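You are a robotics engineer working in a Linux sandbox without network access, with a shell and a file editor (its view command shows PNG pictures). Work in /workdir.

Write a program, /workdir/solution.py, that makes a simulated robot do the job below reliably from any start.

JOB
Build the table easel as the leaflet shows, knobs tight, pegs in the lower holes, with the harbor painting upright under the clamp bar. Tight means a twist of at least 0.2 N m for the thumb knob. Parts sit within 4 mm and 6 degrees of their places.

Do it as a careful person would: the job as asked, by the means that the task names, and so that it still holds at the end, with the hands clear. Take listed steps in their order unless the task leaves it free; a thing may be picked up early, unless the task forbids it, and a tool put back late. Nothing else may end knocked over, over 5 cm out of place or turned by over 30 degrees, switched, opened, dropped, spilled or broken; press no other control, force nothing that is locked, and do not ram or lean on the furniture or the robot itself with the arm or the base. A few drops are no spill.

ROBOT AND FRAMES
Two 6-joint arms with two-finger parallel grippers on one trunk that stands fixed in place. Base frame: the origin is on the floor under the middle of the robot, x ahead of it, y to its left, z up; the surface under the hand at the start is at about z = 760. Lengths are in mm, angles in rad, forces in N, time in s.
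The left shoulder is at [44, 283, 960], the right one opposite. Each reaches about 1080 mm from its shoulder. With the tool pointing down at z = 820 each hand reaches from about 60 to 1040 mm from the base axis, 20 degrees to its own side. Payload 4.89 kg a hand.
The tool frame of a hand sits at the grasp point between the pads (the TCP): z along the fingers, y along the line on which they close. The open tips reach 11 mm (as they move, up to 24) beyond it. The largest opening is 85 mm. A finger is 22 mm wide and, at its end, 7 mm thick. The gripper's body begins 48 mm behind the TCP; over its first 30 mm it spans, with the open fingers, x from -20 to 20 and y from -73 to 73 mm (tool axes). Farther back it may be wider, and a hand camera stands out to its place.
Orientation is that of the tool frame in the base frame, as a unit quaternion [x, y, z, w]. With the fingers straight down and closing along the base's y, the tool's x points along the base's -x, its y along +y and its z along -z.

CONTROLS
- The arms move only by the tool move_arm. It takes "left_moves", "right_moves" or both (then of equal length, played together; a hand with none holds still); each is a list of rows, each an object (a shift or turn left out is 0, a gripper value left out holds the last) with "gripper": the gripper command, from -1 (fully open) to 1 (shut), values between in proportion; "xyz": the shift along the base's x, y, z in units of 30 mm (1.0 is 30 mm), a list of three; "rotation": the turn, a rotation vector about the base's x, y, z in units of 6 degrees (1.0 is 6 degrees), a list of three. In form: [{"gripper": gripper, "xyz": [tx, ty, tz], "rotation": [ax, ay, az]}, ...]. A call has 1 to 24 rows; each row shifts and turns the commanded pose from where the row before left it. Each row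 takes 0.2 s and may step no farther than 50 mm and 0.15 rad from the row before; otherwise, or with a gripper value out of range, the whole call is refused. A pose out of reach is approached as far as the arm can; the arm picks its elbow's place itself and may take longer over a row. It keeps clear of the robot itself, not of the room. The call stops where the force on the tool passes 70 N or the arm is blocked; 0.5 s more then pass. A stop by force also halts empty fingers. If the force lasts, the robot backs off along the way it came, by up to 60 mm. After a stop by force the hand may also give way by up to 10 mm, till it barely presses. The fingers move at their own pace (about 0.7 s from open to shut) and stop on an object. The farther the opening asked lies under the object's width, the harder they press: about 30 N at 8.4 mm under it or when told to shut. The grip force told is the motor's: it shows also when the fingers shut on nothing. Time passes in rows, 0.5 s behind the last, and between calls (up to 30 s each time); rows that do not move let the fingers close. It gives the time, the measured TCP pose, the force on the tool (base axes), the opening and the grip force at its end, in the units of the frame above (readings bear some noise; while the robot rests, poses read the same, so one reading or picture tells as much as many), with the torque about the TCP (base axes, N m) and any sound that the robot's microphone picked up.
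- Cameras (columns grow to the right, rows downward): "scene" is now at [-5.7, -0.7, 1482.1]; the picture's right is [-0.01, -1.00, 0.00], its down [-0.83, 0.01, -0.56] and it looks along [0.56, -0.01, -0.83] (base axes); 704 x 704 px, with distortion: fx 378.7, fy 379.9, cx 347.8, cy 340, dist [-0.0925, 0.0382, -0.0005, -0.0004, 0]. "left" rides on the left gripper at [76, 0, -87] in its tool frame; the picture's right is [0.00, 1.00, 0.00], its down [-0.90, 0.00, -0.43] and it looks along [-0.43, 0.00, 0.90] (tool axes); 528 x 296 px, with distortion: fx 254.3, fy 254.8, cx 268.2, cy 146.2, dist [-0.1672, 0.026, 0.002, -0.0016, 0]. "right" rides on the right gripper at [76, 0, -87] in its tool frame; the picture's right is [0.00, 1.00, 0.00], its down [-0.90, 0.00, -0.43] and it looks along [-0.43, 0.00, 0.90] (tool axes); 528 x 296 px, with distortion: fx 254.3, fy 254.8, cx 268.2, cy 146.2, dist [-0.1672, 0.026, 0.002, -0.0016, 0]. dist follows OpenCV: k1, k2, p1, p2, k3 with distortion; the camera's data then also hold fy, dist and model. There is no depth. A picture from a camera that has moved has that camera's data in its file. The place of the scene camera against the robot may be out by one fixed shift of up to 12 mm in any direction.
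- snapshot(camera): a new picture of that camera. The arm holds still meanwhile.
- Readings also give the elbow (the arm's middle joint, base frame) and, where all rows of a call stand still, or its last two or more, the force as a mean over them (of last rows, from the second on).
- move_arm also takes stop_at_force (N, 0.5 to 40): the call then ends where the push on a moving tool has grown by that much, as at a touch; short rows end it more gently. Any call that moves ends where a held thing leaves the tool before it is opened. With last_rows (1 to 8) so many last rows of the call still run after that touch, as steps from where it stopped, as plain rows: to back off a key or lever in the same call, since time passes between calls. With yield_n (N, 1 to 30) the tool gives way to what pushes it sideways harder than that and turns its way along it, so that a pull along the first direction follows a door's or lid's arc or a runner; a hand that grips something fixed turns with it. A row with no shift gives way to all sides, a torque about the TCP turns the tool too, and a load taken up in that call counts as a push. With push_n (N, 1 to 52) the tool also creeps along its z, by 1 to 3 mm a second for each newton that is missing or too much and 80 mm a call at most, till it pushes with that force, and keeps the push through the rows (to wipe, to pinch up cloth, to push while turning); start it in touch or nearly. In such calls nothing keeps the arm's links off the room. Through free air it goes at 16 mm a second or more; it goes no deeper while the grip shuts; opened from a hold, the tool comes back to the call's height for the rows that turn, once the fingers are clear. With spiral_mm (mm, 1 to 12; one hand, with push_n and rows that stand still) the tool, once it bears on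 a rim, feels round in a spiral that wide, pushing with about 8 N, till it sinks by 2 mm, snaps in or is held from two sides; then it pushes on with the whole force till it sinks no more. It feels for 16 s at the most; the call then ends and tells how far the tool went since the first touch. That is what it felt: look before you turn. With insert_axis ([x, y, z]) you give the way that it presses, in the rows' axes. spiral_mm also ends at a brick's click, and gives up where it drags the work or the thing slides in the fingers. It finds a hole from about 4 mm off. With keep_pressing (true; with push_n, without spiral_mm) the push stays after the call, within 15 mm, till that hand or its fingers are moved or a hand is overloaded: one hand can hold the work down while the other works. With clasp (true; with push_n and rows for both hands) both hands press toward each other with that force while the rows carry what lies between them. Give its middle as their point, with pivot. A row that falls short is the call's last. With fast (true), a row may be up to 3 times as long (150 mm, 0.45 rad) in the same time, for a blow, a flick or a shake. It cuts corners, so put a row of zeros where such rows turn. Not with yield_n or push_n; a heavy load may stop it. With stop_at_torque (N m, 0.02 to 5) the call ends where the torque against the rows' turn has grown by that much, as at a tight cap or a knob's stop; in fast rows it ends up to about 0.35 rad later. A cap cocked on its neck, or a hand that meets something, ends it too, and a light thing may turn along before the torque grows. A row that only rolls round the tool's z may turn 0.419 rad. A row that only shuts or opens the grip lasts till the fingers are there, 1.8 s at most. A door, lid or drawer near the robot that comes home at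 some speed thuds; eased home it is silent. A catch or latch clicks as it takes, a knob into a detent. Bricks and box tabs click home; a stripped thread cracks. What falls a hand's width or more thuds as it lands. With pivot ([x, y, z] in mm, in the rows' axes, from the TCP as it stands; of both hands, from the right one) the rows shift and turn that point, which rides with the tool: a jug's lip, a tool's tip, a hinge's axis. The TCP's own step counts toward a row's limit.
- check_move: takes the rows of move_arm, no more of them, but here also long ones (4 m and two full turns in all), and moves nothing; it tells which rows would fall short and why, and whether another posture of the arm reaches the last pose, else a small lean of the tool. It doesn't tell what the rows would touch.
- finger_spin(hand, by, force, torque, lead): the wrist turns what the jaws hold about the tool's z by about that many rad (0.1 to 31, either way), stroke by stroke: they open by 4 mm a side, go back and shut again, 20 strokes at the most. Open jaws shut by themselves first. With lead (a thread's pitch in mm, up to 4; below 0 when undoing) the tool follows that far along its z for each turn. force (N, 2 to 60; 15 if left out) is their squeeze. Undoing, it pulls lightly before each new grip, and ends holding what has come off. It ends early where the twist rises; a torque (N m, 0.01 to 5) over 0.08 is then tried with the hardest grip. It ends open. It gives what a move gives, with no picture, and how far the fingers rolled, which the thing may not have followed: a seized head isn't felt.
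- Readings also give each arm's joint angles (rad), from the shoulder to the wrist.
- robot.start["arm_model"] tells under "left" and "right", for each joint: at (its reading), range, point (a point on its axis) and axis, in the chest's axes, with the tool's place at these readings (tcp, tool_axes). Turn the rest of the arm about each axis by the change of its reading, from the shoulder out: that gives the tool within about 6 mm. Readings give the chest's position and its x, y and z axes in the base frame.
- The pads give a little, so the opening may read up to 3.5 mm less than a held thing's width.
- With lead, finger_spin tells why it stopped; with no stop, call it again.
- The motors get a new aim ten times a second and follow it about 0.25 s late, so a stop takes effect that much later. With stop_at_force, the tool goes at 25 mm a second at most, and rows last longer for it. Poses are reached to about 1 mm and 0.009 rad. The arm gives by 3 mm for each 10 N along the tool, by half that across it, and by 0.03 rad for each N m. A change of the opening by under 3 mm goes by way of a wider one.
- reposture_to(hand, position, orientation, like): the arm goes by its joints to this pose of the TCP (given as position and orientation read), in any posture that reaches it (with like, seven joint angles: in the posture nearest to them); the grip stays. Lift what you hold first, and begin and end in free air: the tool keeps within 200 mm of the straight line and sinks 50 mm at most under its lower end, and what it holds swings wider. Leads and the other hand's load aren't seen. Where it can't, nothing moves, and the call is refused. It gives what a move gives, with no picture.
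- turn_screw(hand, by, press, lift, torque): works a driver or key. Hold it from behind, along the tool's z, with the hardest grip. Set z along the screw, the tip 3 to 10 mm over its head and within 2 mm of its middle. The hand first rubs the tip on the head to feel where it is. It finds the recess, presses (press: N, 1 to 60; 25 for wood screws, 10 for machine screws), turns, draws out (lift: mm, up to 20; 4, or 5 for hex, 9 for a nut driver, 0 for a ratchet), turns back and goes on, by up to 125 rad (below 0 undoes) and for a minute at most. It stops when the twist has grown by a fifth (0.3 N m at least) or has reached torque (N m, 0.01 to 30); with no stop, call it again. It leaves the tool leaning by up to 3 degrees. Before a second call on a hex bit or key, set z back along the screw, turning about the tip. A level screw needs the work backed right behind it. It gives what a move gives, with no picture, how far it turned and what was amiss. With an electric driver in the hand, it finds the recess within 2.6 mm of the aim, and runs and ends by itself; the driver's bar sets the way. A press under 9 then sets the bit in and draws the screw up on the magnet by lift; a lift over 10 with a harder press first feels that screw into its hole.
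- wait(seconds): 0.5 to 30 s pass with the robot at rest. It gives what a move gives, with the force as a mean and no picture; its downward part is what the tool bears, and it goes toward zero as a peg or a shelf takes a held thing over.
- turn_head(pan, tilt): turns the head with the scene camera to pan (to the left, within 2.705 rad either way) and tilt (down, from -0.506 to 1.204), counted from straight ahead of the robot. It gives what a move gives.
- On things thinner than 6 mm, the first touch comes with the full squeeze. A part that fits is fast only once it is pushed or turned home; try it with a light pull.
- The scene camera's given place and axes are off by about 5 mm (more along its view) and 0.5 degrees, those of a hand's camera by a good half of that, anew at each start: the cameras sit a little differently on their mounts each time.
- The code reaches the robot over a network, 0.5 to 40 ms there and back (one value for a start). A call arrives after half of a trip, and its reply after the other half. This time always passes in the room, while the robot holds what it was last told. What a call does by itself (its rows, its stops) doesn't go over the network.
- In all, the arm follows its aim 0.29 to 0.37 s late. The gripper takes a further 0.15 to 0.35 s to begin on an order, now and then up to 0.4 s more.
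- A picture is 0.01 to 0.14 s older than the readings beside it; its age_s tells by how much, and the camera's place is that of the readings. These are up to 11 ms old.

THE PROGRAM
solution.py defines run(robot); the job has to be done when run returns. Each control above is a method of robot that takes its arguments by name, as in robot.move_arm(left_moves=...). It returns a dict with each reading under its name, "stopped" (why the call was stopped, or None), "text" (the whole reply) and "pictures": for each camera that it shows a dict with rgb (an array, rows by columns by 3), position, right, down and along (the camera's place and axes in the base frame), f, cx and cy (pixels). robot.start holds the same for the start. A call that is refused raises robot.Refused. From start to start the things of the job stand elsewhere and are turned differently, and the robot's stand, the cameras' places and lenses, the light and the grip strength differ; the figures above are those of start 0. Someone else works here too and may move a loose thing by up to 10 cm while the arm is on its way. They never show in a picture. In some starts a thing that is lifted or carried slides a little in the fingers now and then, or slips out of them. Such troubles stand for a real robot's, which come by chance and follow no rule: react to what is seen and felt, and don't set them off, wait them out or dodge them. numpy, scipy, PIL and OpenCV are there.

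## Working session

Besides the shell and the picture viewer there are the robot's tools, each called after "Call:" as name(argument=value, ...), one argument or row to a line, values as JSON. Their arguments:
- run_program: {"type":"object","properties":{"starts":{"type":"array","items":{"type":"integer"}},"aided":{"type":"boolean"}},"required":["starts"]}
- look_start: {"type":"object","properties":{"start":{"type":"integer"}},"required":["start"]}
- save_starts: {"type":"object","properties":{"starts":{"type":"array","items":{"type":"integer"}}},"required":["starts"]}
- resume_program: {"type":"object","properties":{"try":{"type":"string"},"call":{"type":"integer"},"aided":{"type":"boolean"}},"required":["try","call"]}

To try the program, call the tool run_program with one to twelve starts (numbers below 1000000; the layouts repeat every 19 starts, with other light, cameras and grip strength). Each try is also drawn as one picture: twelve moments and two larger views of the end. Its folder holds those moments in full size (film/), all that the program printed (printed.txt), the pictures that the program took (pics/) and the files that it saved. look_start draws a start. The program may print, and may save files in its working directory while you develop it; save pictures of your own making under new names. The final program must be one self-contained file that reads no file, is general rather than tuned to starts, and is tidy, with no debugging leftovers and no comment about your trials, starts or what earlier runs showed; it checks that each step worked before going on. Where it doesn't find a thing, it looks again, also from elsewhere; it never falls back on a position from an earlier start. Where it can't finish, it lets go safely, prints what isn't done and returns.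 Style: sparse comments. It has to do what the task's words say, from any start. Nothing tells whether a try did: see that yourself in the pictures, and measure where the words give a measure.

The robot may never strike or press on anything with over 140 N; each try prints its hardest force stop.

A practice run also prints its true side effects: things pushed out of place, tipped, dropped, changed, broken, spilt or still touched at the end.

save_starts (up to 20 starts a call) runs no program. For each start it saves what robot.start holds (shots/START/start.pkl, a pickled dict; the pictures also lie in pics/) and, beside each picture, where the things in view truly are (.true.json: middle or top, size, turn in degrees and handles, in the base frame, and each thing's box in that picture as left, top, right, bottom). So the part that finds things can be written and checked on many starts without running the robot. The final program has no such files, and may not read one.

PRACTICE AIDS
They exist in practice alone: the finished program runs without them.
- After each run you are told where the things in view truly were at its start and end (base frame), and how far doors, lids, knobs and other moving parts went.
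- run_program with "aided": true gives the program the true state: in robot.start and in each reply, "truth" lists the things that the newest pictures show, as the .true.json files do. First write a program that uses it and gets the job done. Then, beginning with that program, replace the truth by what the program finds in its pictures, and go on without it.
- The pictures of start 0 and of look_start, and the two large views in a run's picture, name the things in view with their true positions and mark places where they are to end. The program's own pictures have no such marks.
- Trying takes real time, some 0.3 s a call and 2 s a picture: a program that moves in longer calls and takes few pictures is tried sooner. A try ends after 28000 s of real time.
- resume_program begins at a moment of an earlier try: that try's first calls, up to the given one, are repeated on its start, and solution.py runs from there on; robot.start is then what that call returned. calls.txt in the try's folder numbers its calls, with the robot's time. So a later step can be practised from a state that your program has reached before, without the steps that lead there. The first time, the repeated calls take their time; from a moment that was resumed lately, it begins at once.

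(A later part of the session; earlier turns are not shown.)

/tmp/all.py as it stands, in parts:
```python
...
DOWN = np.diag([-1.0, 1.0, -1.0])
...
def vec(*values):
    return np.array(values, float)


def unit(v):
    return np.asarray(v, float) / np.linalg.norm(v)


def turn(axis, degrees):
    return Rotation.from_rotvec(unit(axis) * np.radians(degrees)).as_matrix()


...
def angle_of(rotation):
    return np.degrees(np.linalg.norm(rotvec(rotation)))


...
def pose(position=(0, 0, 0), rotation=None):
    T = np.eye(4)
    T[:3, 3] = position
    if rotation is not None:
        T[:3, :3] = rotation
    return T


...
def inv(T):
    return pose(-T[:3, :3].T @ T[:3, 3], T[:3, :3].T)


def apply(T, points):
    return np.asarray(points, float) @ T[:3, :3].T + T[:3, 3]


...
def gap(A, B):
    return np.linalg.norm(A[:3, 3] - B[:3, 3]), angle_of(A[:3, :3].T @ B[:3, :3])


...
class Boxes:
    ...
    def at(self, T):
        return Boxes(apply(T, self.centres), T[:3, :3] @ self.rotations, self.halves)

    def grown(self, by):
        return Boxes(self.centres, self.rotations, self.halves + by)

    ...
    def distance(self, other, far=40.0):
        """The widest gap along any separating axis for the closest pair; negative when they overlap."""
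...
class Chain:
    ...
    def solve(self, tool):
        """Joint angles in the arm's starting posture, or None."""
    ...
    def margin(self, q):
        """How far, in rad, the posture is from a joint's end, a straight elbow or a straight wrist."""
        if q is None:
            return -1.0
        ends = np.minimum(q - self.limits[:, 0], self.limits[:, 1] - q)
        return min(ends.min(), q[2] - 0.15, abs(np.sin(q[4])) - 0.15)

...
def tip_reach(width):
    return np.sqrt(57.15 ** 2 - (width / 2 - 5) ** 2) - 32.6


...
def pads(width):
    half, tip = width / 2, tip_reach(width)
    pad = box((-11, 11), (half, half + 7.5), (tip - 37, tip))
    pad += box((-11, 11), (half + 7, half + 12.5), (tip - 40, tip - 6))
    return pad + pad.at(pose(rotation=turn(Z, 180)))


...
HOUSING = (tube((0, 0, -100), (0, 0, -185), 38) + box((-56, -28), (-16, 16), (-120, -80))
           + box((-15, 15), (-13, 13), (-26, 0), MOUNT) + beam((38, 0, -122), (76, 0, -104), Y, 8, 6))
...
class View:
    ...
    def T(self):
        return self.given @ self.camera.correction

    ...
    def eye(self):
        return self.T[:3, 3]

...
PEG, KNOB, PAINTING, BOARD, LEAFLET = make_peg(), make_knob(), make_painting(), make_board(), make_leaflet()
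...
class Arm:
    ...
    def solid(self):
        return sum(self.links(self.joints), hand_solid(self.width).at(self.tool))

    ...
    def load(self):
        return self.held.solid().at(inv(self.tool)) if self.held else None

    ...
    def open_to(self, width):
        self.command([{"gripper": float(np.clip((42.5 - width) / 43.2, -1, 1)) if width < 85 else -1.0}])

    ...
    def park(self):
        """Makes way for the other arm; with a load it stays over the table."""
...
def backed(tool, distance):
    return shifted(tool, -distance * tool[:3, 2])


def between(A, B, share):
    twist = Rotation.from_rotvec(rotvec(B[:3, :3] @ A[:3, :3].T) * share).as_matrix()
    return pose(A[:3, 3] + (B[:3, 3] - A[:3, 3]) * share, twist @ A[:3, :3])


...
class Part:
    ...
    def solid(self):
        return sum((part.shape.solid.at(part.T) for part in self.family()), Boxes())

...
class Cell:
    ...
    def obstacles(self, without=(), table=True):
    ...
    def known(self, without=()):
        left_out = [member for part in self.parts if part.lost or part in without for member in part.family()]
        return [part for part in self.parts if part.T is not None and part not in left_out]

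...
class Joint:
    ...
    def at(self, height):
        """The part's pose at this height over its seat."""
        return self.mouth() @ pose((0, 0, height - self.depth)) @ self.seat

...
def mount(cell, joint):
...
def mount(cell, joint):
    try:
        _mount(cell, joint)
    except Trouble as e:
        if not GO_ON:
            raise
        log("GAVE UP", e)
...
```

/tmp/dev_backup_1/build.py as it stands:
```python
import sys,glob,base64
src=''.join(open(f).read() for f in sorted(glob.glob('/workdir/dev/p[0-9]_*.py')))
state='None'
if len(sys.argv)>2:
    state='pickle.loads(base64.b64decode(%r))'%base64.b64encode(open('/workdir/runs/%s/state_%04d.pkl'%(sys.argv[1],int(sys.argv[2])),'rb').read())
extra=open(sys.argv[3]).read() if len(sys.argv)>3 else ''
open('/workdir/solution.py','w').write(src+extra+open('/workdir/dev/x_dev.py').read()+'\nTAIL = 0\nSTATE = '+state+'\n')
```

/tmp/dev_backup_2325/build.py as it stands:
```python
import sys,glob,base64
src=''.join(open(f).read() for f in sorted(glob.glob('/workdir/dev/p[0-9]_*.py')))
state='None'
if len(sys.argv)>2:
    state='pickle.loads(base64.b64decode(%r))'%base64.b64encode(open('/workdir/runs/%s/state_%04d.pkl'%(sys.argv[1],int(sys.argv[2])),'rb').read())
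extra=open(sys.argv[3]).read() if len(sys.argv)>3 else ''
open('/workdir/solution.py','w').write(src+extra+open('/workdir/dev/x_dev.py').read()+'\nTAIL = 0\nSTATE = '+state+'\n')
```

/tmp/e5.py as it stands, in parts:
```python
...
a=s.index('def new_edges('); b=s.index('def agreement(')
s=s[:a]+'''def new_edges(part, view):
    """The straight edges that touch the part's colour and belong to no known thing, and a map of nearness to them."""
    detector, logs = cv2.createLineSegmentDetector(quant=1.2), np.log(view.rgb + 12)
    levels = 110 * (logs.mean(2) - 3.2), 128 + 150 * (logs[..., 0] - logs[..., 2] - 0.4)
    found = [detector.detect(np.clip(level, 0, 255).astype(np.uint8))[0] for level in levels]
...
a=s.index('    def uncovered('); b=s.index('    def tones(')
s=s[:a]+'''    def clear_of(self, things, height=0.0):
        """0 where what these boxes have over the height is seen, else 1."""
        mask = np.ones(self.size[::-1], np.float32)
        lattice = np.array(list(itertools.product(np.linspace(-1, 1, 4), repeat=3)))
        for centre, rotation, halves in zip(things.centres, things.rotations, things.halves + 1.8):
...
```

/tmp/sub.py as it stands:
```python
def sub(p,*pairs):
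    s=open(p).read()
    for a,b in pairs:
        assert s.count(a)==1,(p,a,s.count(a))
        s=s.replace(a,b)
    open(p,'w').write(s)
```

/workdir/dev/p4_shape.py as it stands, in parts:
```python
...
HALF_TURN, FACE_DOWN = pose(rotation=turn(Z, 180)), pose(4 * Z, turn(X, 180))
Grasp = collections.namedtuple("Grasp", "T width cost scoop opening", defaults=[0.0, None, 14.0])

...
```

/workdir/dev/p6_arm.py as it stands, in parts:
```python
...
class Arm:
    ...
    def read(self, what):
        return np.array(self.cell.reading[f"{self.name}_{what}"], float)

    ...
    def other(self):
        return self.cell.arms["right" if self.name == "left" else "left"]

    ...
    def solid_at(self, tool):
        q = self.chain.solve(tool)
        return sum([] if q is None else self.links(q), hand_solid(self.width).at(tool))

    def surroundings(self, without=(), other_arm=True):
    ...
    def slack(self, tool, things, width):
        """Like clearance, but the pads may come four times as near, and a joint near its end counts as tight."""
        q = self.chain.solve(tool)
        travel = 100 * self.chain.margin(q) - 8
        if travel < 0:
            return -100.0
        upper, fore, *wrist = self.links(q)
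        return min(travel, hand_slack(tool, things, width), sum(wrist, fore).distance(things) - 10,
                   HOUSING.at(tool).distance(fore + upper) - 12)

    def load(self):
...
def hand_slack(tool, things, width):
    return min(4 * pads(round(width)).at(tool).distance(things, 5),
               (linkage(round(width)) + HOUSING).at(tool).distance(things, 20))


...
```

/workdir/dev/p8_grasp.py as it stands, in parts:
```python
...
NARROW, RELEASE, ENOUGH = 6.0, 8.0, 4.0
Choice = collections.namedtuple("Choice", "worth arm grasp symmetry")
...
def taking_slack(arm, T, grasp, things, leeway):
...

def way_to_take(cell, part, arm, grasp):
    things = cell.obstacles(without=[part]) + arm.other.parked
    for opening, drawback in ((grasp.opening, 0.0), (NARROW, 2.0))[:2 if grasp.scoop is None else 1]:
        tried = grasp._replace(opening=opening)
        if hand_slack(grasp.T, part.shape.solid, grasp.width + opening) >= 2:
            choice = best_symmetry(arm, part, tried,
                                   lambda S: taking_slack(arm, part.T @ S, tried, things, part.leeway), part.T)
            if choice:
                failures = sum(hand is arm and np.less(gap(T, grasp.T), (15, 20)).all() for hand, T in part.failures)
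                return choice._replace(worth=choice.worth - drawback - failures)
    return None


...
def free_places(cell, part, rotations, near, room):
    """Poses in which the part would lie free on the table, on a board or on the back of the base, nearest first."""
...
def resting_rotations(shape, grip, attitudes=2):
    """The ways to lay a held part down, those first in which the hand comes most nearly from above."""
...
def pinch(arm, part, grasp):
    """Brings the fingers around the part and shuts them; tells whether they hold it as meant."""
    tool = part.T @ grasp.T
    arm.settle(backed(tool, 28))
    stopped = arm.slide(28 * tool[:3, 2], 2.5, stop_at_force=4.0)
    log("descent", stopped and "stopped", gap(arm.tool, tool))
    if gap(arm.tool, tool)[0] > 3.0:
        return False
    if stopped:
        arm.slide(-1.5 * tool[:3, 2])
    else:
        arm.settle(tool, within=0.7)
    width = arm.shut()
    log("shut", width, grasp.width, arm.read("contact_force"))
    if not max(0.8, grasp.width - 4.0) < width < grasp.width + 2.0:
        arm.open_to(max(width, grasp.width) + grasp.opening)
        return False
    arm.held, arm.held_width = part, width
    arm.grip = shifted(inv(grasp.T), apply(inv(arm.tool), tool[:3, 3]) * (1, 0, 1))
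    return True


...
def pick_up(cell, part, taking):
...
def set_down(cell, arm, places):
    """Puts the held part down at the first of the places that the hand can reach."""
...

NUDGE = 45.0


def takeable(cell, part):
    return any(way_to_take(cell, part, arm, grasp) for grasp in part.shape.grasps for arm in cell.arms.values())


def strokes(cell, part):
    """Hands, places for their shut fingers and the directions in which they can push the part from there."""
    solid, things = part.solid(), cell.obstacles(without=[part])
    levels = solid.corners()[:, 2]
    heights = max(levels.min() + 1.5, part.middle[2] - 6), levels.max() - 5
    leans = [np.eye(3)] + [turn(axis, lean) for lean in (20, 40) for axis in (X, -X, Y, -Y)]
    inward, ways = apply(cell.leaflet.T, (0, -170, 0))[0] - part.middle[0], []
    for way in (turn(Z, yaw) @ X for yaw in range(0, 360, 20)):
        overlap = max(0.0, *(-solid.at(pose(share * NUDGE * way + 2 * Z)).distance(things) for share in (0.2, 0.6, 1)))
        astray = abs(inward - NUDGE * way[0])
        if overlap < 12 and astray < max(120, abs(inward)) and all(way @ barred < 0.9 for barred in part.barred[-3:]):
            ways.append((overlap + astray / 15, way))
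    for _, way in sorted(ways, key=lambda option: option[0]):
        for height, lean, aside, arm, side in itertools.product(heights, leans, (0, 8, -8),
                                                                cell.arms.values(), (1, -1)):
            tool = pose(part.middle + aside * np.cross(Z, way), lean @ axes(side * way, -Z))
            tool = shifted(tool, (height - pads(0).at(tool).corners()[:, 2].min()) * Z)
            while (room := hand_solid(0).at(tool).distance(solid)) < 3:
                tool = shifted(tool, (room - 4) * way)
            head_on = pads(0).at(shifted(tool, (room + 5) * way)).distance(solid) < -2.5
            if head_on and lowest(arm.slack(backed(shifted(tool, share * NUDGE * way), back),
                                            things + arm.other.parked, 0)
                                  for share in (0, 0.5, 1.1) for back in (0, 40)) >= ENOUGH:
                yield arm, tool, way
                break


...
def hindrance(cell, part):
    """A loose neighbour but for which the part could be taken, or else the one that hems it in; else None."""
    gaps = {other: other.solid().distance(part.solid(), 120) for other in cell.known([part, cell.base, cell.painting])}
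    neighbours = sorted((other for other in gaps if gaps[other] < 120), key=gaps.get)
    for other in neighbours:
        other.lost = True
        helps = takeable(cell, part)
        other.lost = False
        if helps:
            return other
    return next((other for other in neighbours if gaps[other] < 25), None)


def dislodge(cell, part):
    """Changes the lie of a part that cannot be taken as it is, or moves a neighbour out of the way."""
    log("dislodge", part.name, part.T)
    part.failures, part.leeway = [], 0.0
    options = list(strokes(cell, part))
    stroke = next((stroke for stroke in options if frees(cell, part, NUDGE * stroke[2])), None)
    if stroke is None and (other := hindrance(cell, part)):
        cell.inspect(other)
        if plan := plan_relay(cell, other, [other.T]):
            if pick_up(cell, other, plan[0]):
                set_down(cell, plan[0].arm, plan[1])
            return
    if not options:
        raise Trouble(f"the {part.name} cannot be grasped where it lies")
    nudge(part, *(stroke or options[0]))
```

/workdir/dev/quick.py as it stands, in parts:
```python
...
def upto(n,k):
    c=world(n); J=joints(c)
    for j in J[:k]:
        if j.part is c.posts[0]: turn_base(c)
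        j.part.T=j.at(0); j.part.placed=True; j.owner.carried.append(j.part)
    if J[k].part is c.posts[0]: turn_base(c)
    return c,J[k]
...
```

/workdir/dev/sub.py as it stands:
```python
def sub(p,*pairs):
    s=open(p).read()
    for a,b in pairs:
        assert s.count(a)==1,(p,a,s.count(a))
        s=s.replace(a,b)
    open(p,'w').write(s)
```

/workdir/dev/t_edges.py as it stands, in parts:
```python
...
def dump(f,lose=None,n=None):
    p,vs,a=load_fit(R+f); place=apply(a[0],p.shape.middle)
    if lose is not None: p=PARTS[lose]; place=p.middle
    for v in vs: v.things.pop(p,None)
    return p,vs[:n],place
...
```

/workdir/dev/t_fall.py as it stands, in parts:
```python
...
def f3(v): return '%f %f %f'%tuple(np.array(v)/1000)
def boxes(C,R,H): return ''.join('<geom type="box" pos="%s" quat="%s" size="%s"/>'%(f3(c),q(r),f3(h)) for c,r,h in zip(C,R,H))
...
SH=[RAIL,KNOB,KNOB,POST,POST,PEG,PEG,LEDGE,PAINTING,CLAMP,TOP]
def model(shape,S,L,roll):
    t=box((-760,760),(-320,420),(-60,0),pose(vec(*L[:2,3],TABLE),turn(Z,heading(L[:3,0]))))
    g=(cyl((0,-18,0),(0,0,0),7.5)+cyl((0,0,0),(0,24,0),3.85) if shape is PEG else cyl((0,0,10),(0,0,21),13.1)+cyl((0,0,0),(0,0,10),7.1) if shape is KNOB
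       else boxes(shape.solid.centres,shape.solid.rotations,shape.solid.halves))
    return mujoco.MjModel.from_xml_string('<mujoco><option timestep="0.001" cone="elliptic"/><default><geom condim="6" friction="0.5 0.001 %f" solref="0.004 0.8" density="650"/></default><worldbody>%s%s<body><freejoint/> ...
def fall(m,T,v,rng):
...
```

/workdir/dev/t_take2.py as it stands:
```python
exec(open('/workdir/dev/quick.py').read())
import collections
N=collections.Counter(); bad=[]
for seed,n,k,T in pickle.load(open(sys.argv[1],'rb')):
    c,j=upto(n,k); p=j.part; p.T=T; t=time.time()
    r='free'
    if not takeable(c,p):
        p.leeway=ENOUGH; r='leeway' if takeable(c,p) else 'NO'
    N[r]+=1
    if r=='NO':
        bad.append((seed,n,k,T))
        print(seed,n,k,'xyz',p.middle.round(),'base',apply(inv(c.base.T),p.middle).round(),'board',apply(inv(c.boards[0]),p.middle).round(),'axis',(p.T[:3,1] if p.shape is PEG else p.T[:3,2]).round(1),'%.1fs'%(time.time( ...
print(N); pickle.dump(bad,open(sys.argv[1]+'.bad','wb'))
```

View /tmp/why.png

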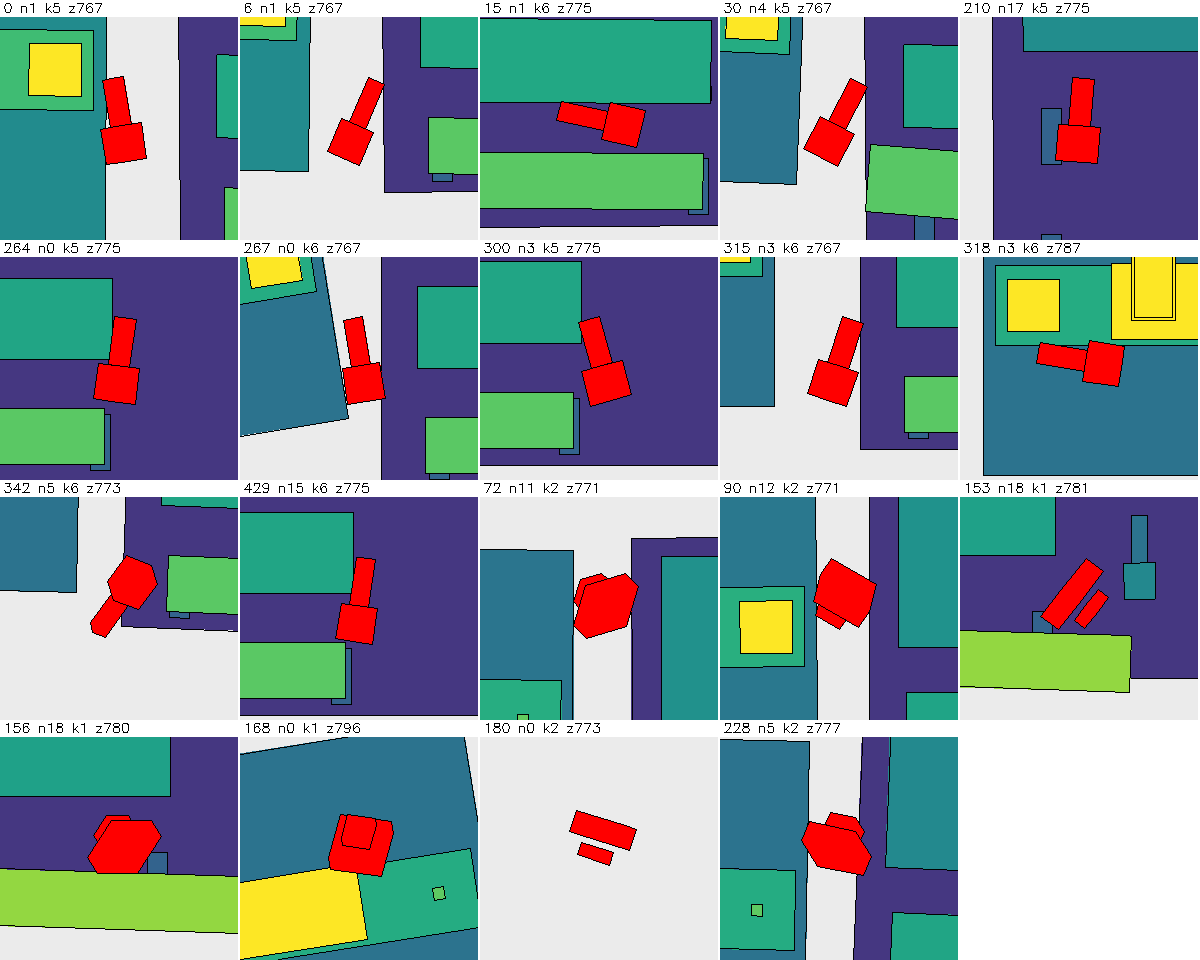

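```bash
cd /workdir; export OMP_NUM_THREADS=1; cp /tmp/dev_0930/p4_shape.py dev/p4_shape.py
python - <<'E'
exec(open('dev/sub.py').read())
sub('dev/p4_shape.py',
('''Grasp = collections.namedtuple("Grasp", "T width cost scoop opening", defaults=[0.0, None, 14.0])''',
 '''Grasp = collections.namedtuple("Grasp", "T width cost scoop opening give", defaults=[0.0, None, 14.0, 4.0])'''))
sub('dev/p6_arm.py',
('''        q = self.chain.solve(tool)
        travel = 100 * self.chain.margin(q) - 8
''','''        if (room := hand_slack(tool, things, width)) < 0:
            return room
        q = self.chain.solve(tool)
        travel = 100 * self.chain.margin(q) - 8
'''),
('''        return min(travel, hand_slack(tool, things, width), sum(wrist, fore).distance(things) - 10,
                   HOUSING.at(tool).distance(fore + upper) - 12)
''','''        return min(travel, room, sum(wrist, fore).distance(things) - 10, HOUSING.at(tool).distance(fore + upper) - 12)
'''))
sub('dev/p8_grasp.py',
('''max(0.8, grasp.width - 4.0) < width''','''max(0.8, grasp.width - grasp.give) < width'''),
('''def way_to_take(cell, part, arm, grasp):
''','''def failures(part, arm, grasp):
    return sum(hand is arm and np.less(gap(T, grasp.T), (15, 20)).all() for hand, T in part.failures)


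def way_to_take(cell, part, arm, grasp):
'''),
('''                failures = sum(hand is arm and np.less(gap(T, grasp.T), (15, 20)).all() for hand, T in part.failures)
                return choice._replace(worth=choice.worth - drawback - failures)
''','''                return choice._replace(worth=choice.worth - drawback - failures(part, arm, grasp))
'''),
('''def strokes(cell, part):
''','''def rough_grasps(part):
    """Grasps from above on any two spots of a small part that lie about opposite each other."""
    points = apply(part.T, part.shape.points)
    middle = points.mean(0)
    for lean, yaw, aside, depth in itertools.product(LEANS[:5], range(0, 180, 10), (0, 4, -4, 8, -8, 13, -13), (5, 2)):
        tips = pose(middle, lean @ turn(Z, yaw) @ DOWN) @ pose((aside, 0, depth))
        local = apply(inv(tips), points)
        between_pads, around = (local[(np.abs(local[:, 0]) < 11 + more) & (local[:, 2] < more)] for more in (-1.5, 1.5))
        if len(between_pads) < 30:
            continue
        across = between_pads[:, 1]
        width, ends = np.ptp(across), (across.min(), across.max())
        first, second = (between_pads[np.abs(across - end) < 0.6][:, ::2] for end in ends)
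        skew = np.linalg.norm(first[:, None] - second, axis=2).min() / width
        if skew < 0.4 and np.ptp(around[:, 1]) < width + 1.5:
            cost = 3 * skew + abs(aside) / 10 + angle_of(lean) / 40 + 1 / depth
            for roll in (np.eye(4), HALF_TURN):
                tool = tips @ pose((0, np.mean(ends), -tip_reach(width))) @ roll
                yield Grasp(inv(part.T) @ tool, width, cost, give=width - 4)


def plan_pluck(cell, part):
    """The best way to get a small part out of a spot where none of its usual grasps has room; else None."""
    options, things = [], cell.obstacles(without=[part])
    for grasp, arm in itertools.product(rough_grasps(part) if part.shape.size < 60 else (), cell.arms.values()):
        for opening in (2 * NARROW, NARROW):
            tried = grasp._replace(opening=opening)
            room = taking_slack(arm, part.T, tried, things + arm.other.parked, ENOUGH)
            if room >= ENOUGH:
                worth = room / 3 + opening / 8 - grasp.cost - failures(part, arm, grasp)
                options.append(Choice(worth, arm, tried, np.eye(4)))
    return max(options, key=lambda choice: choice.worth, default=None)


def pluck(cell, part, taking):
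    """Lifts the part out and lays it on open ground."""
    rotations = resting_rotations(part.shape, inv(taking.grasp.T), 1)[:2] + [part.T[:3, :3]]
    if pick_up(cell, part, taking):
        near = apply(cell.leaflet.T, (-380 * taking.arm.side, -160, 0))
        set_down(cell, taking.arm, free_places(cell, part, rotations, near, 25))


def strokes(cell, part):
'''),
('''    leans = [np.eye(3)] + [turn(axis, lean) for lean in (20, 40) for axis in (X, -X, Y, -Y)]
''',''),
('''itertools.product(heights, leans, (0, 8, -8),''','''itertools.product(heights, LEANS, (0, 8, -8),'''),
('''NUDGE = 45.0
''','''NUDGE = 45.0
LEANS = [np.eye(3)] + [turn(axis, lean) for lean in (20, 40) for axis in (X, -X, Y, -Y)]
'''),
('''    part.failures, part.leeway = [], 0.0
    options = list(strokes(cell, part))
''','''    if len(part.failures) < 5 and (taking := plan_pluck(cell, part)):
        pluck(cell, part, taking)
        return
    part.failures, part.leeway = [], 0.0
    options = list(strokes(cell, part))
'''),
('''        helps = takeable(cell, part)
''','''        helps = takeable(cell, part) or plan_pluck(cell, part)
'''))
sub('dev/t_take2.py',("""    N[r]+=1
""","""    if r=='NO':
        t=time.time(); k_=plan_pluck(c,p)
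        if k_:
            r='pluck'; g=k_.grasp; tool=p.T@g.T
            print('  pluck',seed,k_.arm.name,'worth %.1f cost %.1f width %.1f open %.0f room %.1f'%(k_.worth,g.cost,g.width,g.opening,taking_slack(k_.arm,p.T,g,c.obstacles(without=[p]),4)-4),'close',g.T[:3,1].round(2),'z',tool[:3,2].round(1),'%.1fs'%(time.time()-t),flush=True)
    N[r]+=1
"""))
E
python dev/t_take2.py /tmp/b_peg.pkl; python dev/t_take2.py /tmp/b_knob.pkl; ls -la /tmp/p_rest.pkl
```

```text
  pluck 0 left worth 3.1 cost 1.2 width 42.8 open 12 room 4.6 close [-0.08 -0.99 -0.14] z [-0. -0. -1.] 2.2s
  pluck 6 left worth 3.5 cost 1.0 width 43.0 open 12 room 5.0 close [-0.39 -0.92  0.07] z [ 0. -0. -1.] 2.7s
  pluck 15 left worth 3.9 cost 0.6 width 43.4 open 12 room 5.0 close [0.21 0.98 0.07] z [ 0. -0. -1.] 2.0s
  pluck 30 left worth 3.3 cost 1.2 width 42.5 open 12 room 5.0 close [ 0.15 -0.89  0.43] z [-0.  0. -1.] 3.8s
  pluck 39 left worth 2.7 cost 1.3 width 42.3 open 12 room 3.5 close [-0.06 -1.   -0.05] z [-0. -0. -1.] 2.9s
  pluck 48 left worth 3.7 cost 0.8 width 42.2 open 12 room 5.0 close [ 0.03 -1.    0.01] z [-0.  0. -1.] 2.4s
  pluck 51 left worth 3.9 cost 0.6 width 42.7 open 12 room 5.0 close [ 0.05 -1.   -0.06] z [ 0. -0. -1.] 2.1s
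  pluck 72 right worth 3.3 cost 1.2 width 42.3 open 12 room 5.0 close [ 0.06 -1.    0.02] z [ 0. -0. -1.] 1.9s
  pluck 78 left worth 3.8 cost 0.7 width 42.5 open 12 room 5.0 close [ 0.05 -1.   -0.01] z [ 0. -0. -1.] 2.6s
  pluck 81 left worth 3.7 cost 0.8 width 42.1 open 12 room 5.0 close [-0.02 -1.   -0.01] z [ 0. -0. -1.] 2.3s
  pluck 84 left worth 3.3 cost 1.2 width 42.1 open 12 room 5.0 close [-0.   -1.   -0.01] z [-0.  0. -1.] 2.4s
  pluck 96 left worth 3.9 cost 0.6 width 43.5 open 12 room 5.0 close [-0.19 -0.97  0.13] z [ 0. -0. -1.] 2.9s
  pluck 108 left worth 3.3 cost 1.2 width 42.3 open 12 room 5.0 close [ 0.03 -1.   -0.  ] z [-0. -0. -1.] 3.3s
  pluck 117 left worth 4.2 cost 0.3 width 42.8 open 12 room 4.9 close [-0.05 -0.99 -0.1 ] z [-0. -0. -1.] 4.5s
  pluck 141 right worth 4.2 cost 0.3 width 43.4 open 12 room 5.0 close [ 0.23 -0.95  0.2 ] z [-0.  0. -1.] 5.1s
  pluck 186 right worth 4.2 cost 0.3 width 43.0 open 12 room 5.0 close [ 0.08 -0.99 -0.08] z [ 0. -0. -1.] 3.9s
  pluck 198 left worth 4.0 cost 0.2 width 43.4 open 12 room 4.2 close [ 0.18 -0.98  0.09] z [-0. -0. -1.] 3.3s
  pluck 201 left worth 4.3 cost 0.2 width 43.5 open 12 room 5.0 close [-0.26 -0.96 -0.04] z [ 0.  0. -1.] 4.5s
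  pluck 210 right worth -0.6 cost 2.9 width 9.0 open 6 room 0.8 close [-0.51 -0.08  0.86] z [ 0.   0.3 -0.9] 3.7s
  pluck 225 left worth 4.3 cost 0.2 width 43.3 open 12 room 5.0 close [-0.18 -0.98 -0.02] z [ 0.  0. -1.] 4.2s
  pluck 264 right worth 3.0 cost 1.5 width 42.5 open 12 room 5.0 close [-0.08 -0.99 -0.11] z [-0. -0. -1.] 2.5s
  pluck 267 left worth 0.5 cost 2.4 width 42.3 open 6 room 2.6 close [-0.02  1.   -0.05] z [-0.  -0.3 -0.9] 2.3s
  pluck 273 right worth 4.3 cost 0.2 width 43.4 open 12 room 5.0 close [ 0.2  -0.98  0.04] z [-0.  0. -1.] 4.1s
  pluck 291 right worth 4.2 cost 0.3 width 43.1 open 12 room 5.0 close [-0.01 -0.99  0.13] z [-0. -0. -1.] 3.8s
  pluck 300 right worth 3.9 cost 0.6 width 43.5 open 12 room 5.0 close [ 0.19 -0.96 -0.19] z [ 0.  0. -1.] 2.8s
  pluck 312 right worth 3.3 cost 1.2 width 42.1 open 12 room 5.0 close [-0.   -1.   -0.01] z [ 0. -0. -1.] 1.7s
  pluck 315 left worth 3.7 cost 0.8 width 43.4 open 12 room 5.0 close [-0.18 -0.95  0.25] z [ 0. -0. -1.] 3.1s
  pluck 318 left worth 3.2 cost 1.2 width 42.8 open 12 room 4.6 close [-0.08  0.99  0.14] z [ 0. -0. -1.] 1.8s
  pluck 333 right worth 4.3 cost 0.2 width 43.2 open 12 room 5.0 close [-0.14 -0.99  0.05] z [ 0.  0. -1.] 3.4s
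  pluck 342 left worth 2.9 cost 1.6 width 43.2 open 12 room 5.0 close [0.25 0.96 0.14] z [ 0.3  0.  -0.9] 1.7s
  pluck 366 right worth 4.3 cost 0.2 width 43.5 open 12 room 5.0 close [ 0.21 -0.97  0.13] z [ 0. -0. -1.] 3.8s
  pluck 372 right worth 4.3 cost 0.2 width 43.4 open 12 room 5.0 close [-0.16 -0.97  0.16] z [-0. -0. -1.] 6.6s
  pluck 408 left worth 4.2 cost 0.3 width 42.4 open 12 room 5.0 close [ 0.03 -1.    0.03] z [ 0. -0. -1.] 4.0s
  pluck 423 right worth 3.8 cost 0.7 width 42.6 open 12 room 5.0 close [ 0.07 -1.    0.01] z [ 0. -0. -1.] 2.7s
  pluck 429 right worth 2.9 cost 1.6 width 42.4 open 12 room 5.0 close [-0.03 -0.99  0.14] z [ 0.  0. -1.] 2.2s
  pluck 435 right worth 3.9 cost 0.6 width 42.8 open 12 room 5.0 close [ 0.08 -1.   -0.  ] z [-0. -0. -1.] 3.0s
Counter({'pluck': 36})
  pluck 72 left worth 3.8 cost 0.7 width 28.6 open 12 room 5.0 close [-0.76  0.24  0.61] z [ 0. -0. -1.] 4.8s
  pluck 81 left worth 4.2 cost 0.3 width 26.1 open 12 room 5.0 close [-0.81  0.59 -0.01] z [-0. -0. -1.] 4.7s
  pluck 90 left worth 3.4 cost 1.1 width 28.6 open 12 room 5.0 close [ 0.52  0.49 -0.7 ] z [ 0.  0. -1.] 3.7s
  pluck 96 right worth 2.6 cost 1.9 width 22.7 open 12 room 5.0 close [ 0.17  0.02 -0.98] z [ 0.  0. -1.] 6.8s
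  pluck 153 right worth 1.9 cost 1.9 width 28.2 open 12 room 2.9 close [ 0.57 -0.73 -0.37] z [-0. -0. -1.] 3.8s
  pluck 156 right worth 3.8 cost 0.7 width 28.0 open 12 room 5.0 close [ 0.77  0.45 -0.45] z [-0.  0. -1.] 4.2s
  pluck 159 left worth 3.7 cost 0.8 width 28.5 open 12 room 5.0 close [-0.74 -0.01  0.67] z [ 0.  0. -1.] 3.5s
  pluck 168 right worth 3.7 cost 0.8 width 26.7 open 12 room 5.0 close [-0.11  0.98  0.17] z [-0.3  0.  -0.9] 7.2s
180 0 2 xyz [910. 513. 773.] base [-470.  327.   -6.] board [-813.  232.   13.] axis [ 1.  -0.3  0. ] 4.3s
  pluck 228 left worth 3.8 cost 0.7 width 28.3 open 12 room 5.0 close [-0.49  0.18  0.86] z [ 0. -0. -1.] 6.0s
Counter({'pluck': 9, 'NO': 1})
-rw-r--r-- 1 agent agent 905163 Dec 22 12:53 /tmp/p_rest.pkl
```

```bash
cd /workdir; export OMP_NUM_THREADS=1
python - <<'E'
exec(open('dev/sub.py').read())
sub('dev/p8_grasp.py',
('''                worth = room / 3 + opening / 8 - grasp.cost - failures(part, arm, grasp)
''','''                worth = room / 3 + opening / 8 - grasp.cost - failures(part, arm, grasp) + arm.side * part.T[1, 3] / 600
'''))
E
cat > dev/t_rescue.py <<'E'
exec(open('/workdir/dev/t_fall.py').read())
import signal,io,contextlib
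EV=[]
def wrap(name):
    f=globals()[name]
    def g(*a,**k):
        EV.append(name+(':'+a[1].held.name if name=='set_down' else '')); return f(*a,**k)
    globals()[name]=g
def nudge(part,arm,tool,way):
    c=arm.cell; arm.other.park(); arm.open_to(0); arm.travel(backed(tool,40))
    S=sum((q.shape.solid.at(q.T) for q in c.known([part])),c.fixtures+LEAFLET.solid.grown(1).at(c.leaflet.T))
    P=pads(0).at(pose(rotation=tool[:3,:3]))
    m=model(part.shape,(S.centres,S.rotations,S.halves),c.leaflet.T,1e-4,'<body mocap="true" pos="%s">%s</body>'%(f3(tool[:3,3]),boxes(P.centres,P.rotations,P.halves)))
    d=mujoco.MjData(m); d.qpos[:3]=part.T[:3,3]/1000; d.qpos[3:]=[float(x) for x in q(part.T[:3,:3]).split()]
    for s in np.arange(0,49,.05):
        d.mocap_pos[0]=(tool[:3,3]+s*way)/1000; mujoco.mj_step(m,d,3)
        if d.nefc and np.abs(d.efc_force).max()>6 and s>1: part.barred.append(way); EV.append('barred%d'%s); break
    d.mocap_pos[0,2]+=.2; mujoco.mj_step(m,d,1500); w,x,y,z=d.qpos[3:]
    part.T=pose(d.qpos[:3]*1000,Rotation.from_quat([x,y,z,w]).as_matrix())
    if part.T[2,3]<700: raise KeyError('nudged off')
for nm in ('nudge','pluck','set_down','hand_over','follow_up'): wrap(nm)
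def boom(*a): raise KeyError('timeout')
signal.signal(signal.SIGALRM,boom)
N=collections.Counter(); bad=[]
for seed,n,k,T in eval('L'+sys.argv[2],{'L':pickle.load(open(sys.argv[1],'rb'))}):
    c,j=upto(n,k); p=j.part; p.T=T; EV.clear(); t=time.time(); at=p.middle; buf=io.StringIO(); signal.alarm(200)
    try:
        with contextlib.redirect_stdout(buf): mount(c,j)
        r='ok'
    except Trouble as e: r='FAIL'
    except KeyError as e: r='FAIL '+str(e)
    except Exception: r='CRASH'+traceback.format_exc()[-600:]
    signal.alarm(0); N[p.name,r[:4]]+=1
    if r!='ok': bad.append((seed,n,k,T))
    tr=[l[14:60] for l in buf.getvalue().splitlines() if l.startswith('Trying')]
    if r!='ok' or tr or set(EV)-{'hand_over'}: print(seed,n,k,p.name,r,at.round(),'base',apply(inv(c.base.T),at).round(),' '.join(EV),list(dict.fromkeys(tr)),'%.0fs'%(time.time()-t),flush=True)
    pickle.dump(bad,open(sys.argv[3],'wb'))
print(N)
E
python - <<'E'
exec(open('dev/sub.py').read())
sub('dev/t_fall.py',("def model(shape,S,L,roll):","def model(shape,S,L,roll,more=''):"),("boxes(t.centres,t.rotations,t.halves),g))","boxes(t.centres,t.rotations,t.halves)+more,g))"))
E
(python dev/t_fall.py /tmp/p_rest.pkl 1 /tmp/f_rest.pkl; nohup python dev/t_rescue.py /tmp/f_rest.pkl '[::2]' /tmp/bad_rest.pkl) > /tmp/o3 2>&1 &
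timeout 560 python dev/t_rescue.py /tmp/b_peg.pkl '[::3]' /tmp/bad_peg.pkl; cat /tmp/o3
```

```text
0 1 5 peg ok [681. -80. 767.] base [137. -24. -16.] pluck set_down:peg [] 14s
30 4 5 peg ok [676. -95. 767.] base [151. -52. -11.] pluck set_down:peg [] 15s
51 6 5 peg ok [664. -39. 767.] base [139. -42. -12.] pluck set_down:peg [] 14s
81 7 6 peg ok [672. -89. 767.] base [140. -35. -15.] pluck set_down:peg [] 16s
108 11 6 peg ok [623. 216. 767.] base [-165.  -82.  -12.] pluck set_down:peg [] 15s
186 16 5 peg ok [ 667. -384.  775.] base [393. -89.  -4.] pluck set_down:peg [] 15s
210 17 5 peg ok [ 701. -153.  775.] base [218. -52.  -3.] pluck set_down:peg [] 15s
267 0 6 peg ok [ 626. -149.  767.] base [140. -57. -12.] pluck set_down:peg [] 15s
300 3 5 peg ok [ 613. -331.  775.] base [344. -54.  -4.] pluck set_down:peg [] 14s
318 3 6 peg ok [640.  95. 787.] base [-82. -27.   7.] pluck set_down:peg [] 16s
366 8 6 peg ok [ 693. -235.  775.] base [338. -64.  -4.] pluck set_down:peg [] 18s
423 15 5 peg ok [ 665. -282.  775.] base [333. -41.  -6.] pluck set_down:peg [] 20s
Counter({('peg', 'ok'): 12})
{(0, 2e-05): '0/10', (0, 0.0001): '0/10', (3, 2e-05): '0/10', (3, 0.0001): '0/10', (4, 2e-05): '0/10', (4, 0.0001): '1/10', (7, 2e-05): '0/10', (7, 0.0001): '0/10', (8, 2e-05): '2/10', (8, 0.0001): '1/10', (9, 2e-05): '0/10', (9, 0.0001): '0/10', (10, 2e-05): '0/10', (10, 0.0001): '2/10'}
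24 1 9 clamp bar FAIL [847.  27. 768.] base [ 30. 142. -12.]  ['the clamp bar cannot be grasped where it lies.'] 103s
```

```bash
cd /workdir; export OMP_NUM_THREADS=1; cat > /tmp/carry.py <<'E'
exec(open('/workdir/dev/t_fall.py').read())
P=pickle.load(open('/tmp/p_peg.pkl','rb')); rng=np.random.default_rng(0)
def along(pts,s):
    pts=np.array(pts); L=np.r_[0,np.cumsum(np.linalg.norm(np.diff(pts,axis=0),axis=1))]
    f=lambda s: np.array([np.interp(s*L[-1],L,pts[:,i]) for i in range(3)])
    return f(s),unit(f(min(1,s+.01))-f(max(0,s-.01)))
R=collections.defaultdict(list)
for (n,k),(rec,S,L) in P.items():
    m=model(PEG,S,L,1e-5); a=rec[6][:3,3]; i=max(range(len(rec)),key=lambda i:rec[i][2,3]); b=rec[i][:3,3]
    V={'now':([a,b],130),'slow':([a,b],60),'low':([a,vec(a[0],b[1]-70,a[2]),b],130),
       'back':([a,vec(a[0]+90,a[1],a[2]-10),vec(a[0]+90,a[1]+180+50*(k-5),a[2]-10),vec(a[0],a[1]+240+50*(k-5),a[2]),b],130),'stand':([b,b+.1],0)}
    for name,(pts,v) in V.items():
        for _ in range(8):
            s=rng.random(); p,d=along(pts,s); T=pose(p,between(rec[6],rec[i],s if v else 1)[:3,:3])
            R[name].append((s,fall(m,T,v*d,rng) is None))
for k,v in R.items():
    v=np.array(v); print(k,'%d/%d'%(v[:,1].sum(),len(v)),np.histogram(v[v[:,1]>0,0],5,(0,1))[0])
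E
time python /tmp/carry.py; cat /tmp/o3; cat dev/mk_drop.py; cat dev/planA; cat dev/x_dev.py; cat dev/build.py
```

```text
now 30/304 [ 4  2  1  6 17]
slow 11/304 [5 2 0 2 2]
low 16/304 [1 1 3 6 5]
back 24/304 [10  2  0  2 10]
stand 6/304 [1 1 2 2 0]
{(0, 2e-05): '0/10', (0, 0.0001): '0/10', (3, 2e-05): '0/10', (3, 0.0001): '0/10', (4, 2e-05): '0/10', (4, 0.0001): '1/10', (7, 2e-05): '0/10', (7, 0.0001): '0/10', (8, 2e-05): '2/10', (8, 0.0001): '1/10', (9, 2e-05): '0/10', (9, 0.0001): '0/10', (10, 2e-05): '0/10', (10, 0.0001): '2/10'}
24 1 9 clamp bar FAIL [847.  27. 768.] base [ 30. 142. -12.]  ['the clamp bar cannot be grasped where it lies.'] 103s
38 4 10 top rail FAIL [854. -52. 774.] base [101. 125.  -4.]  ['the top rail cannot be grasped where it lies.'] 84s
import pickle,sys,numpy as np
W=pickle.load(open('/workdir/dev/worlds.pkl','rb'))
plan=eval(open(sys.argv[1]).read())
keys={n:np.r_[W[n][0][:2,3],W[n][5][:2,3],W[n][10][:2,3]+W[n][11][:2,3]].round().tolist() for n in plan}
open('/workdir/dev/e_drop.py','w').write('\nKEYS = %r\nDROPS = %r\n'%(keys,plan)+'''
LAYOUT, TODO, STEPS = [], {}, []
_joints = joints
def joints(cell):
    key = np.r_[cell.base.T[:2, 3], cell.top.T[:2, 3], cell.knobs[0].T[:2, 3] + cell.knobs[1].T[:2, 3]]
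    LAYOUT.append(min(KEYS, key=lambda n: np.linalg.norm(key - KEYS[n])))
    log("layout", LAYOUT)
    STEPS[:] = _joints(cell)
    for k, how in DROPS[LAYOUT[0]].items():
        TODO[STEPS[k].part if k >= 0 else cell.base] = list(how)
    return list(STEPS)
def due(part, *kinds):
    return TODO.get(part) and TODO[part][0] in kinds and TODO[part].pop(0)
def drop(arm, poses=()):
    part, arm.held = arm.held, None
    log("INJECTED DROP", part.name, part.T)
    rows = [{"gripper": float((42.5 - arm.width - 8) / 43.2)}]
    for T in poses:
        rows.append({"xyz": ((T[:3, 3] - arm.aim[:3, 3]) / 30).tolist(), "rotation": (np.degrees(rotvec(T[:3, :3] @ arm.aim[:3, :3].T)) / 6).tolist()})
        arm.aim = T
    arm.command(rows)
    part.move(arm.tool @ arm.grip)
    arm.shut()
    part.lost = True
    raise Trouble("injected")
_play = Arm.play
def play(arm, poses, **options):
    if arm.held and not options and len(poses) > 14 and sys._getframe(1).f_code.co_name == "follow":
        how = due(arm.held, "early", "mid")
        if how:
            k = 9 if how == "early" else max(10, int(0.6 * len(poses)))
            _play(arm, poses[:k])
            drop(arm, poses[k:k + 3])
    return _play(arm, poses, **options)
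Arm.play = play
_bring = bring
def bring(cell, joint, arm):
    _bring(cell, joint, arm)
    if due(joint.part, "hover"):
        drop(arm)
    if due(joint.part, "fakeshift"):
        fake_move(cell.base)
def fake_move(part):
    log("INJECTED MOVE", part.name)
    about = pose(part.middle)
    part.move(about @ pose((-45, 55 * np.sign(part.middle[1]), 0), turn(Z, 18)) @ inv(about) @ part.T)
_take = take
def take(cell, arm, part, grasp):
    if due(part, "moved"):
        log("INJECTED MOVE", part.name)
        part.move(shifted(part.T, vec(-60, -50 * np.sign(part.middle[1]), 6)))
    return _take(cell, arm, part, grasp)
_measure0 = measure
def measure(cell, joint):
    if due(cell.base, "moved"):
        fake_move(cell.base)
    _measure0(cell, joint)
_fetch = fetch
def fetch(cell, part, path):
    if not cell.holder(part) and due(part, "nudge"):
        cell.inspect(part)
        dislodge(cell, part)
    return _fetch(cell, part, path)
_candidates = Cell.candidates
def candidates(self, part, views, x, y):
    log("views", part.name, Fit(part, part.T, views, RESTING, (3,)), part.T)
    return _candidates(self, part, views, x, y)
Cell.candidates = candidates
import sys
''')
{14:{0:['early'],4:['hover'],7:['hover'],8:['early'],10:['nudge']},
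 15:{1:['early'],3:['early'],5:['early'],8:['hover'],9:['hover']},
 7:{-1:['moved'],6:['mid'],7:['mid'],8:['mid'],10:['hover']},
 6:{0:['hover'],2:['hover'],3:['moved'],4:['mid'],8:['nudge','early'],9:['early']}}


import pickle, base64, time, traceback
np.set_printoptions(precision=2, suppress=True, linewidth=200)
COUNT = [0]
NOW = [0]
def log(*a):
    out = []
    for i, x in enumerate(a):
        if isinstance(x, Fit):
            D = inv(a[i + 1]) @ x.T
            draw(x, a[0])
            out.append("sup %.2f weak %.2f len %d d=%s r=%s" % (x.support, x.weakest, x.length, D[:3, 3].round(1), np.degrees(rotvec(D[:3, :3])).round(1)))
        elif isinstance(x, np.ndarray) and x.shape == (4, 4):
            if i == 0 or not isinstance(a[i - 1], Fit):
                out.append("%s r=%s" % (x[:3, 3].round(1), np.degrees(rotvec(x[:3, :3])).round(1)))
        elif isinstance(x, tuple):
            out.append(str(np.array(x)))
        elif isinstance(x, (float, np.floating)):
            out.append("%.2f" % x)
        else:
            out.append(str(x))
    print("[%d %ds]" % (COUNT[0], NOW[0]), *out, flush=True)
_Fit_init = Fit.__init__
def _init(self, part, start, views, *a, **k):
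    self.part, self.views, self.args = part, views, (start, a, k)
    _Fit_init(self, part, start, views, *a, **k)
Fit.__init__ = _init
DRAW, CELL = [True], [None]
def draw(fit, name):
    if not DRAW[0]:
        return
    P = CELL[0].parts
    if fit.part in P:
        pickle.dump(dict(part=P.index(fit.part), T=fit.T, args=fit.args, sums=[v.rgb.sum() for v in fit.views], views=[(v.given, vars(v.camera), vars(v.blockers), {P.index(p): vars(b) for p, b in v.things.items() if p in P}) for v in fit.views]),
                    open("fit_%04d_%s_%d.pkl" % (COUNT[0], name.replace(" ", ""), P.index(fit.part)), "wb"))
    ims = []
    for v in fit.views[:4]:
        im = np.clip(255 * (v.rgb / 255.) ** 0.8 * 1.15, 0, 255).astype(np.uint8)
        im = cv2.resize(im, None, fx=2, fy=2, interpolation=cv2.INTER_CUBIC)
        e = edge_evidence(fit.part, fit.T, v, 2.5)
        if e is not None:
            uv = (v.project(apply(fit.T, e[0])) + .5) * 2 - .5
            m = (e[4] * np.exp(-.5 * (e[3] / np.maximum(1, .6 / e[2])[:, None]) ** 2)).max(1)
            for p, k, r in zip(uv, m, e[5]):
                cv2.circle(im, tuple(int(t) for t in np.round(p * 16)), 20, ((0, 255, 0) if r else (0, 255, 255)) if k > .4 else ((255, 0, 255) if r else (0, 0, 255)), -1, cv2.LINE_AA, 4)
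        ims.append(im[::-1, ::-1])
    if ims and len({i.shape for i in ims}) == 1:
        ims += [ims[0] * 0] * (len(ims) == 3)
        im = np.hstack(ims) if len(ims) < 3 else np.vstack([np.hstack(ims[:2]), np.hstack(ims[2:])])
        cv2.imwrite("fit_%04d_%s_%d.jpg" % (COUNT[0], name.replace(" ", ""), P.index(fit.part) if fit.part in P else 99), im[:, :, ::-1], [cv2.IMWRITE_JPEG_QUALITY, 80])
_call = Cell.call
def call(self, name, **k):
    COUNT[0] += 1
    CELL[0] = self
    r = _call(self, name, **k)
    NOW[0] = r.get("time", NOW[0])
    if NOW[0] > LIMIT:
        raise RuntimeError("dev time limit")
    if r["stopped"] and "as much as was asked" not in r["stopped"] and name != "finger_spin":
        log("STOP", name, r["stopped"])
    if "heard" in r["text"] or "sound" in r["text"]:
        log("SOUND", [l for l in r["text"].split("\n") if "heard" in l or "sound" in l])
    return r
Cell.call = call
def checkpoint(cell, name):
    cell.call("wait", seconds=0.5)
    P = cell.parts
    state = dict(count=COUNT[0], reading={k: v for k, v in cell.reading.items() if k.startswith(("left_", "right_", "chest"))}, parts=[(p.T, p.placed, [P.index(c) for c in p.carried]) for p in P], leaflet=cell.leaflet.T,
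                 fixtures=vars(cell.fixtures), model=cell.robot.start["arm_model"],
                 arms={n: (vars(a.camera), P.index(a.held) if a.held else None, a.grip, a.held_width) for n, a in cell.arms.items()})
    pickle.dump(state, open("state_%04d.pkl" % COUNT[0], "wb"))
    log("== checkpoint", name)
def restore(cell):
    if not STATE:
        return False
    s, P = STATE, cell.parts
    COUNT[0] = s["count"]
    for p, (T, placed, carried) in zip(P, s["parts"]):
        p.T, p.placed, p.carried = T, placed, [P[i] for i in carried]
    cell.leaflet.T, cell.fixtures, cell.unknown = s["leaflet"], Boxes(**s["fixtures"]), Boxes()
    F = cell.fixtures
    cell.boards = [pose(c - 4 * Z, R) for c, R, h in zip(F.centres, F.rotations, F.halves) if h[0] > 100]
    for n, (cam, held, grip, width) in s["arms"].items():
        a = cell.arms[n]
        vars(a.camera).update(cam)
        a.held, a.grip, a.held_width = None if held is None else P[held], grip, width
    return True
_measure = measure
SKIP = [True]
def measure(cell, joint):
    skip, SKIP[0] = SKIP[0] and any(a.held for a in cell.arms.values()), False
    if not skip:
        _measure(cell, joint)
_free_hands = free_hands
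def free_hands(cell, **k):
    checkpoint(cell, "trouble")
    _free_hands(cell, **k)
_mount = mount
GO_ON = False
LIMIT = 3900
def mount(cell, joint):
    try:
        _mount(cell, joint)
    except Trouble as e:
        if not GO_ON:
            raise
        log("GAVE UP", e)
_run = run
def run(robot):
    if STATE:
        robot.start["arm_model"] = STATE["model"]
    try:
        _run(robot)
    except Exception:
        print("\n".join(l for l in traceback.format_exc().split("\n") if "~~" not in l and "^^" not in l)[-900:])
    log("cpu", time.process_time())
    open("done.txt", "w").write("x")
    print(".\n" * TAIL)
import sys,glob,base64
src=''.join(open(f).read() for f in sorted(glob.glob('/workdir/dev/p[0-9]_*.py')))
state='None'
args=[a for a in sys.argv[1:] if not a.endswith('.py')]
if args:
    state='pickle.loads(base64.b64decode(%r))'%base64.b64encode(open('/workdir/runs/%s/state_%04d.pkl'%(args[0],int(args[1])),'rb').read())
extra=''.join(open(a).read() for a in sys.argv[1:] if a.endswith('.py'))
open('/workdir/solution.py','w').write(src+extra+open('/workdir/dev/x_dev.py').read()+'\nTAIL = 0\nSTATE = '+state+'\n')
real	1m47.197s
user	1m34.487s
sys	0m0.165s
```

```bash
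cd /workdir; python - <<'E'
for s in (58,61,63,68):
    L=[l.split() for l in open(f'runs/019_start{s}/calls.txt')]
    for i in range(1,len(L)):
        d=float(L[i][1])-float(L[i-1][1])
        if L[i][3]=='wait' and L[i+1][3]!='snapshot' : print(s,[(l[0],l[1],l[3][:4]) for l in L[i-7:i+2]])
E
cat /tmp/o3 | tail -n +2
```

```text
68 [('367', '1032.5', 'move'), ('368', '1033.5', 'move'), ('369', '1034.6', 'move'), ('370', '1036.0', 'move'), ('371', '1037.2', 'move'), ('372', '1038.7', 'move'), ('373', '1039.5', 'move'), ('374', '1041.0', 'wait'), ('375', '1045.8', 'move')]
24 1 9 clamp bar FAIL [847.  27. 768.] base [ 30. 142. -12.]  ['the clamp bar cannot be grasped where it lies.'] 103s
38 4 10 top rail FAIL [854. -52. 774.] base [101. 125.  -4.]  ['the top rail cannot be grasped where it lies.'] 84s
```

```bash
cd /workdir; python - <<'E'
for s in (58,):
    L=[l.split() for l in open(f'runs/019_start{s}/calls.txt')]
    out=''
    for i in range(430,640):
        d=float(L[i][1])-float(L[i-1][1])
        out+=('\n%s: '%L[i][0] if i%20==10 else '')+{'move_arm':'m%.1f '%d,'wait':'W','snapshot':'S '}[L[i][3]]
    print(out)
E
ps aux | grep t_rescue | head -2
```

```text
431: m1.1 m1.0 m1.1 m3.0 m1.1 m1.2 m1.3 m1.4 m3.9 m2.6 m5.1 WS S m2.2 m1.0 m1.1 WS S 
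451: m1.6 m1.0 m3.3 m1.4 m3.2 m1.2 m1.7 m1.2 WS S m5.4 m1.5 m3.3 WS m5.7 WS m6.8 
471: m2.9 WS m6.5 m1.1 WS m5.5 m3.9 WS m1.8 m1.0 WS m1.1 m1.0 m1.1 m1.0 m3.1 
491: m1.0 m1.1 m1.4 m1.3 m1.4 m5.6 WS S m5.6 m4.8 WS m5.6 WS m6.0 m0.8 m4.4 W
511: S m5.9 WS m5.6 WS m6.5 m1.9 WS m5.7 m5.4 m1.7 m1.8 m5.4 WS m6.1 W
531: S m11.3 m5.5 m2.2 WS m6.3 m1.0 WS m7.6 m4.1 WS m3.3 WS m5.0 WS 
551: m5.6 m1.9 WS m5.5 m1.1 WS m3.9 WS m3.2 WS m2.5 m4.7 WS m3.3 W
571: S m4.9 WS m5.6 m1.7 WS m5.6 m1.0 WS m3.9 WS m3.1 WS m2.9 m13.1 
591: WS m6.3 m1.5 WS m10.4 WS m6.1 m2.3 WS m5.9 m1.7 m4.3 WS m3.3 W
611: S m4.9 WS m5.5 m1.5 WS m5.7 m1.5 WS m4.2 WS m2.9 WS m3.3 m4.7 
631: WS m3.4 WS m5.0 WS m5.6 m1.8 
agent     2355  0.0  0.0   4320  2636 ?        S    13:07   0:00 grep t_rescue
```

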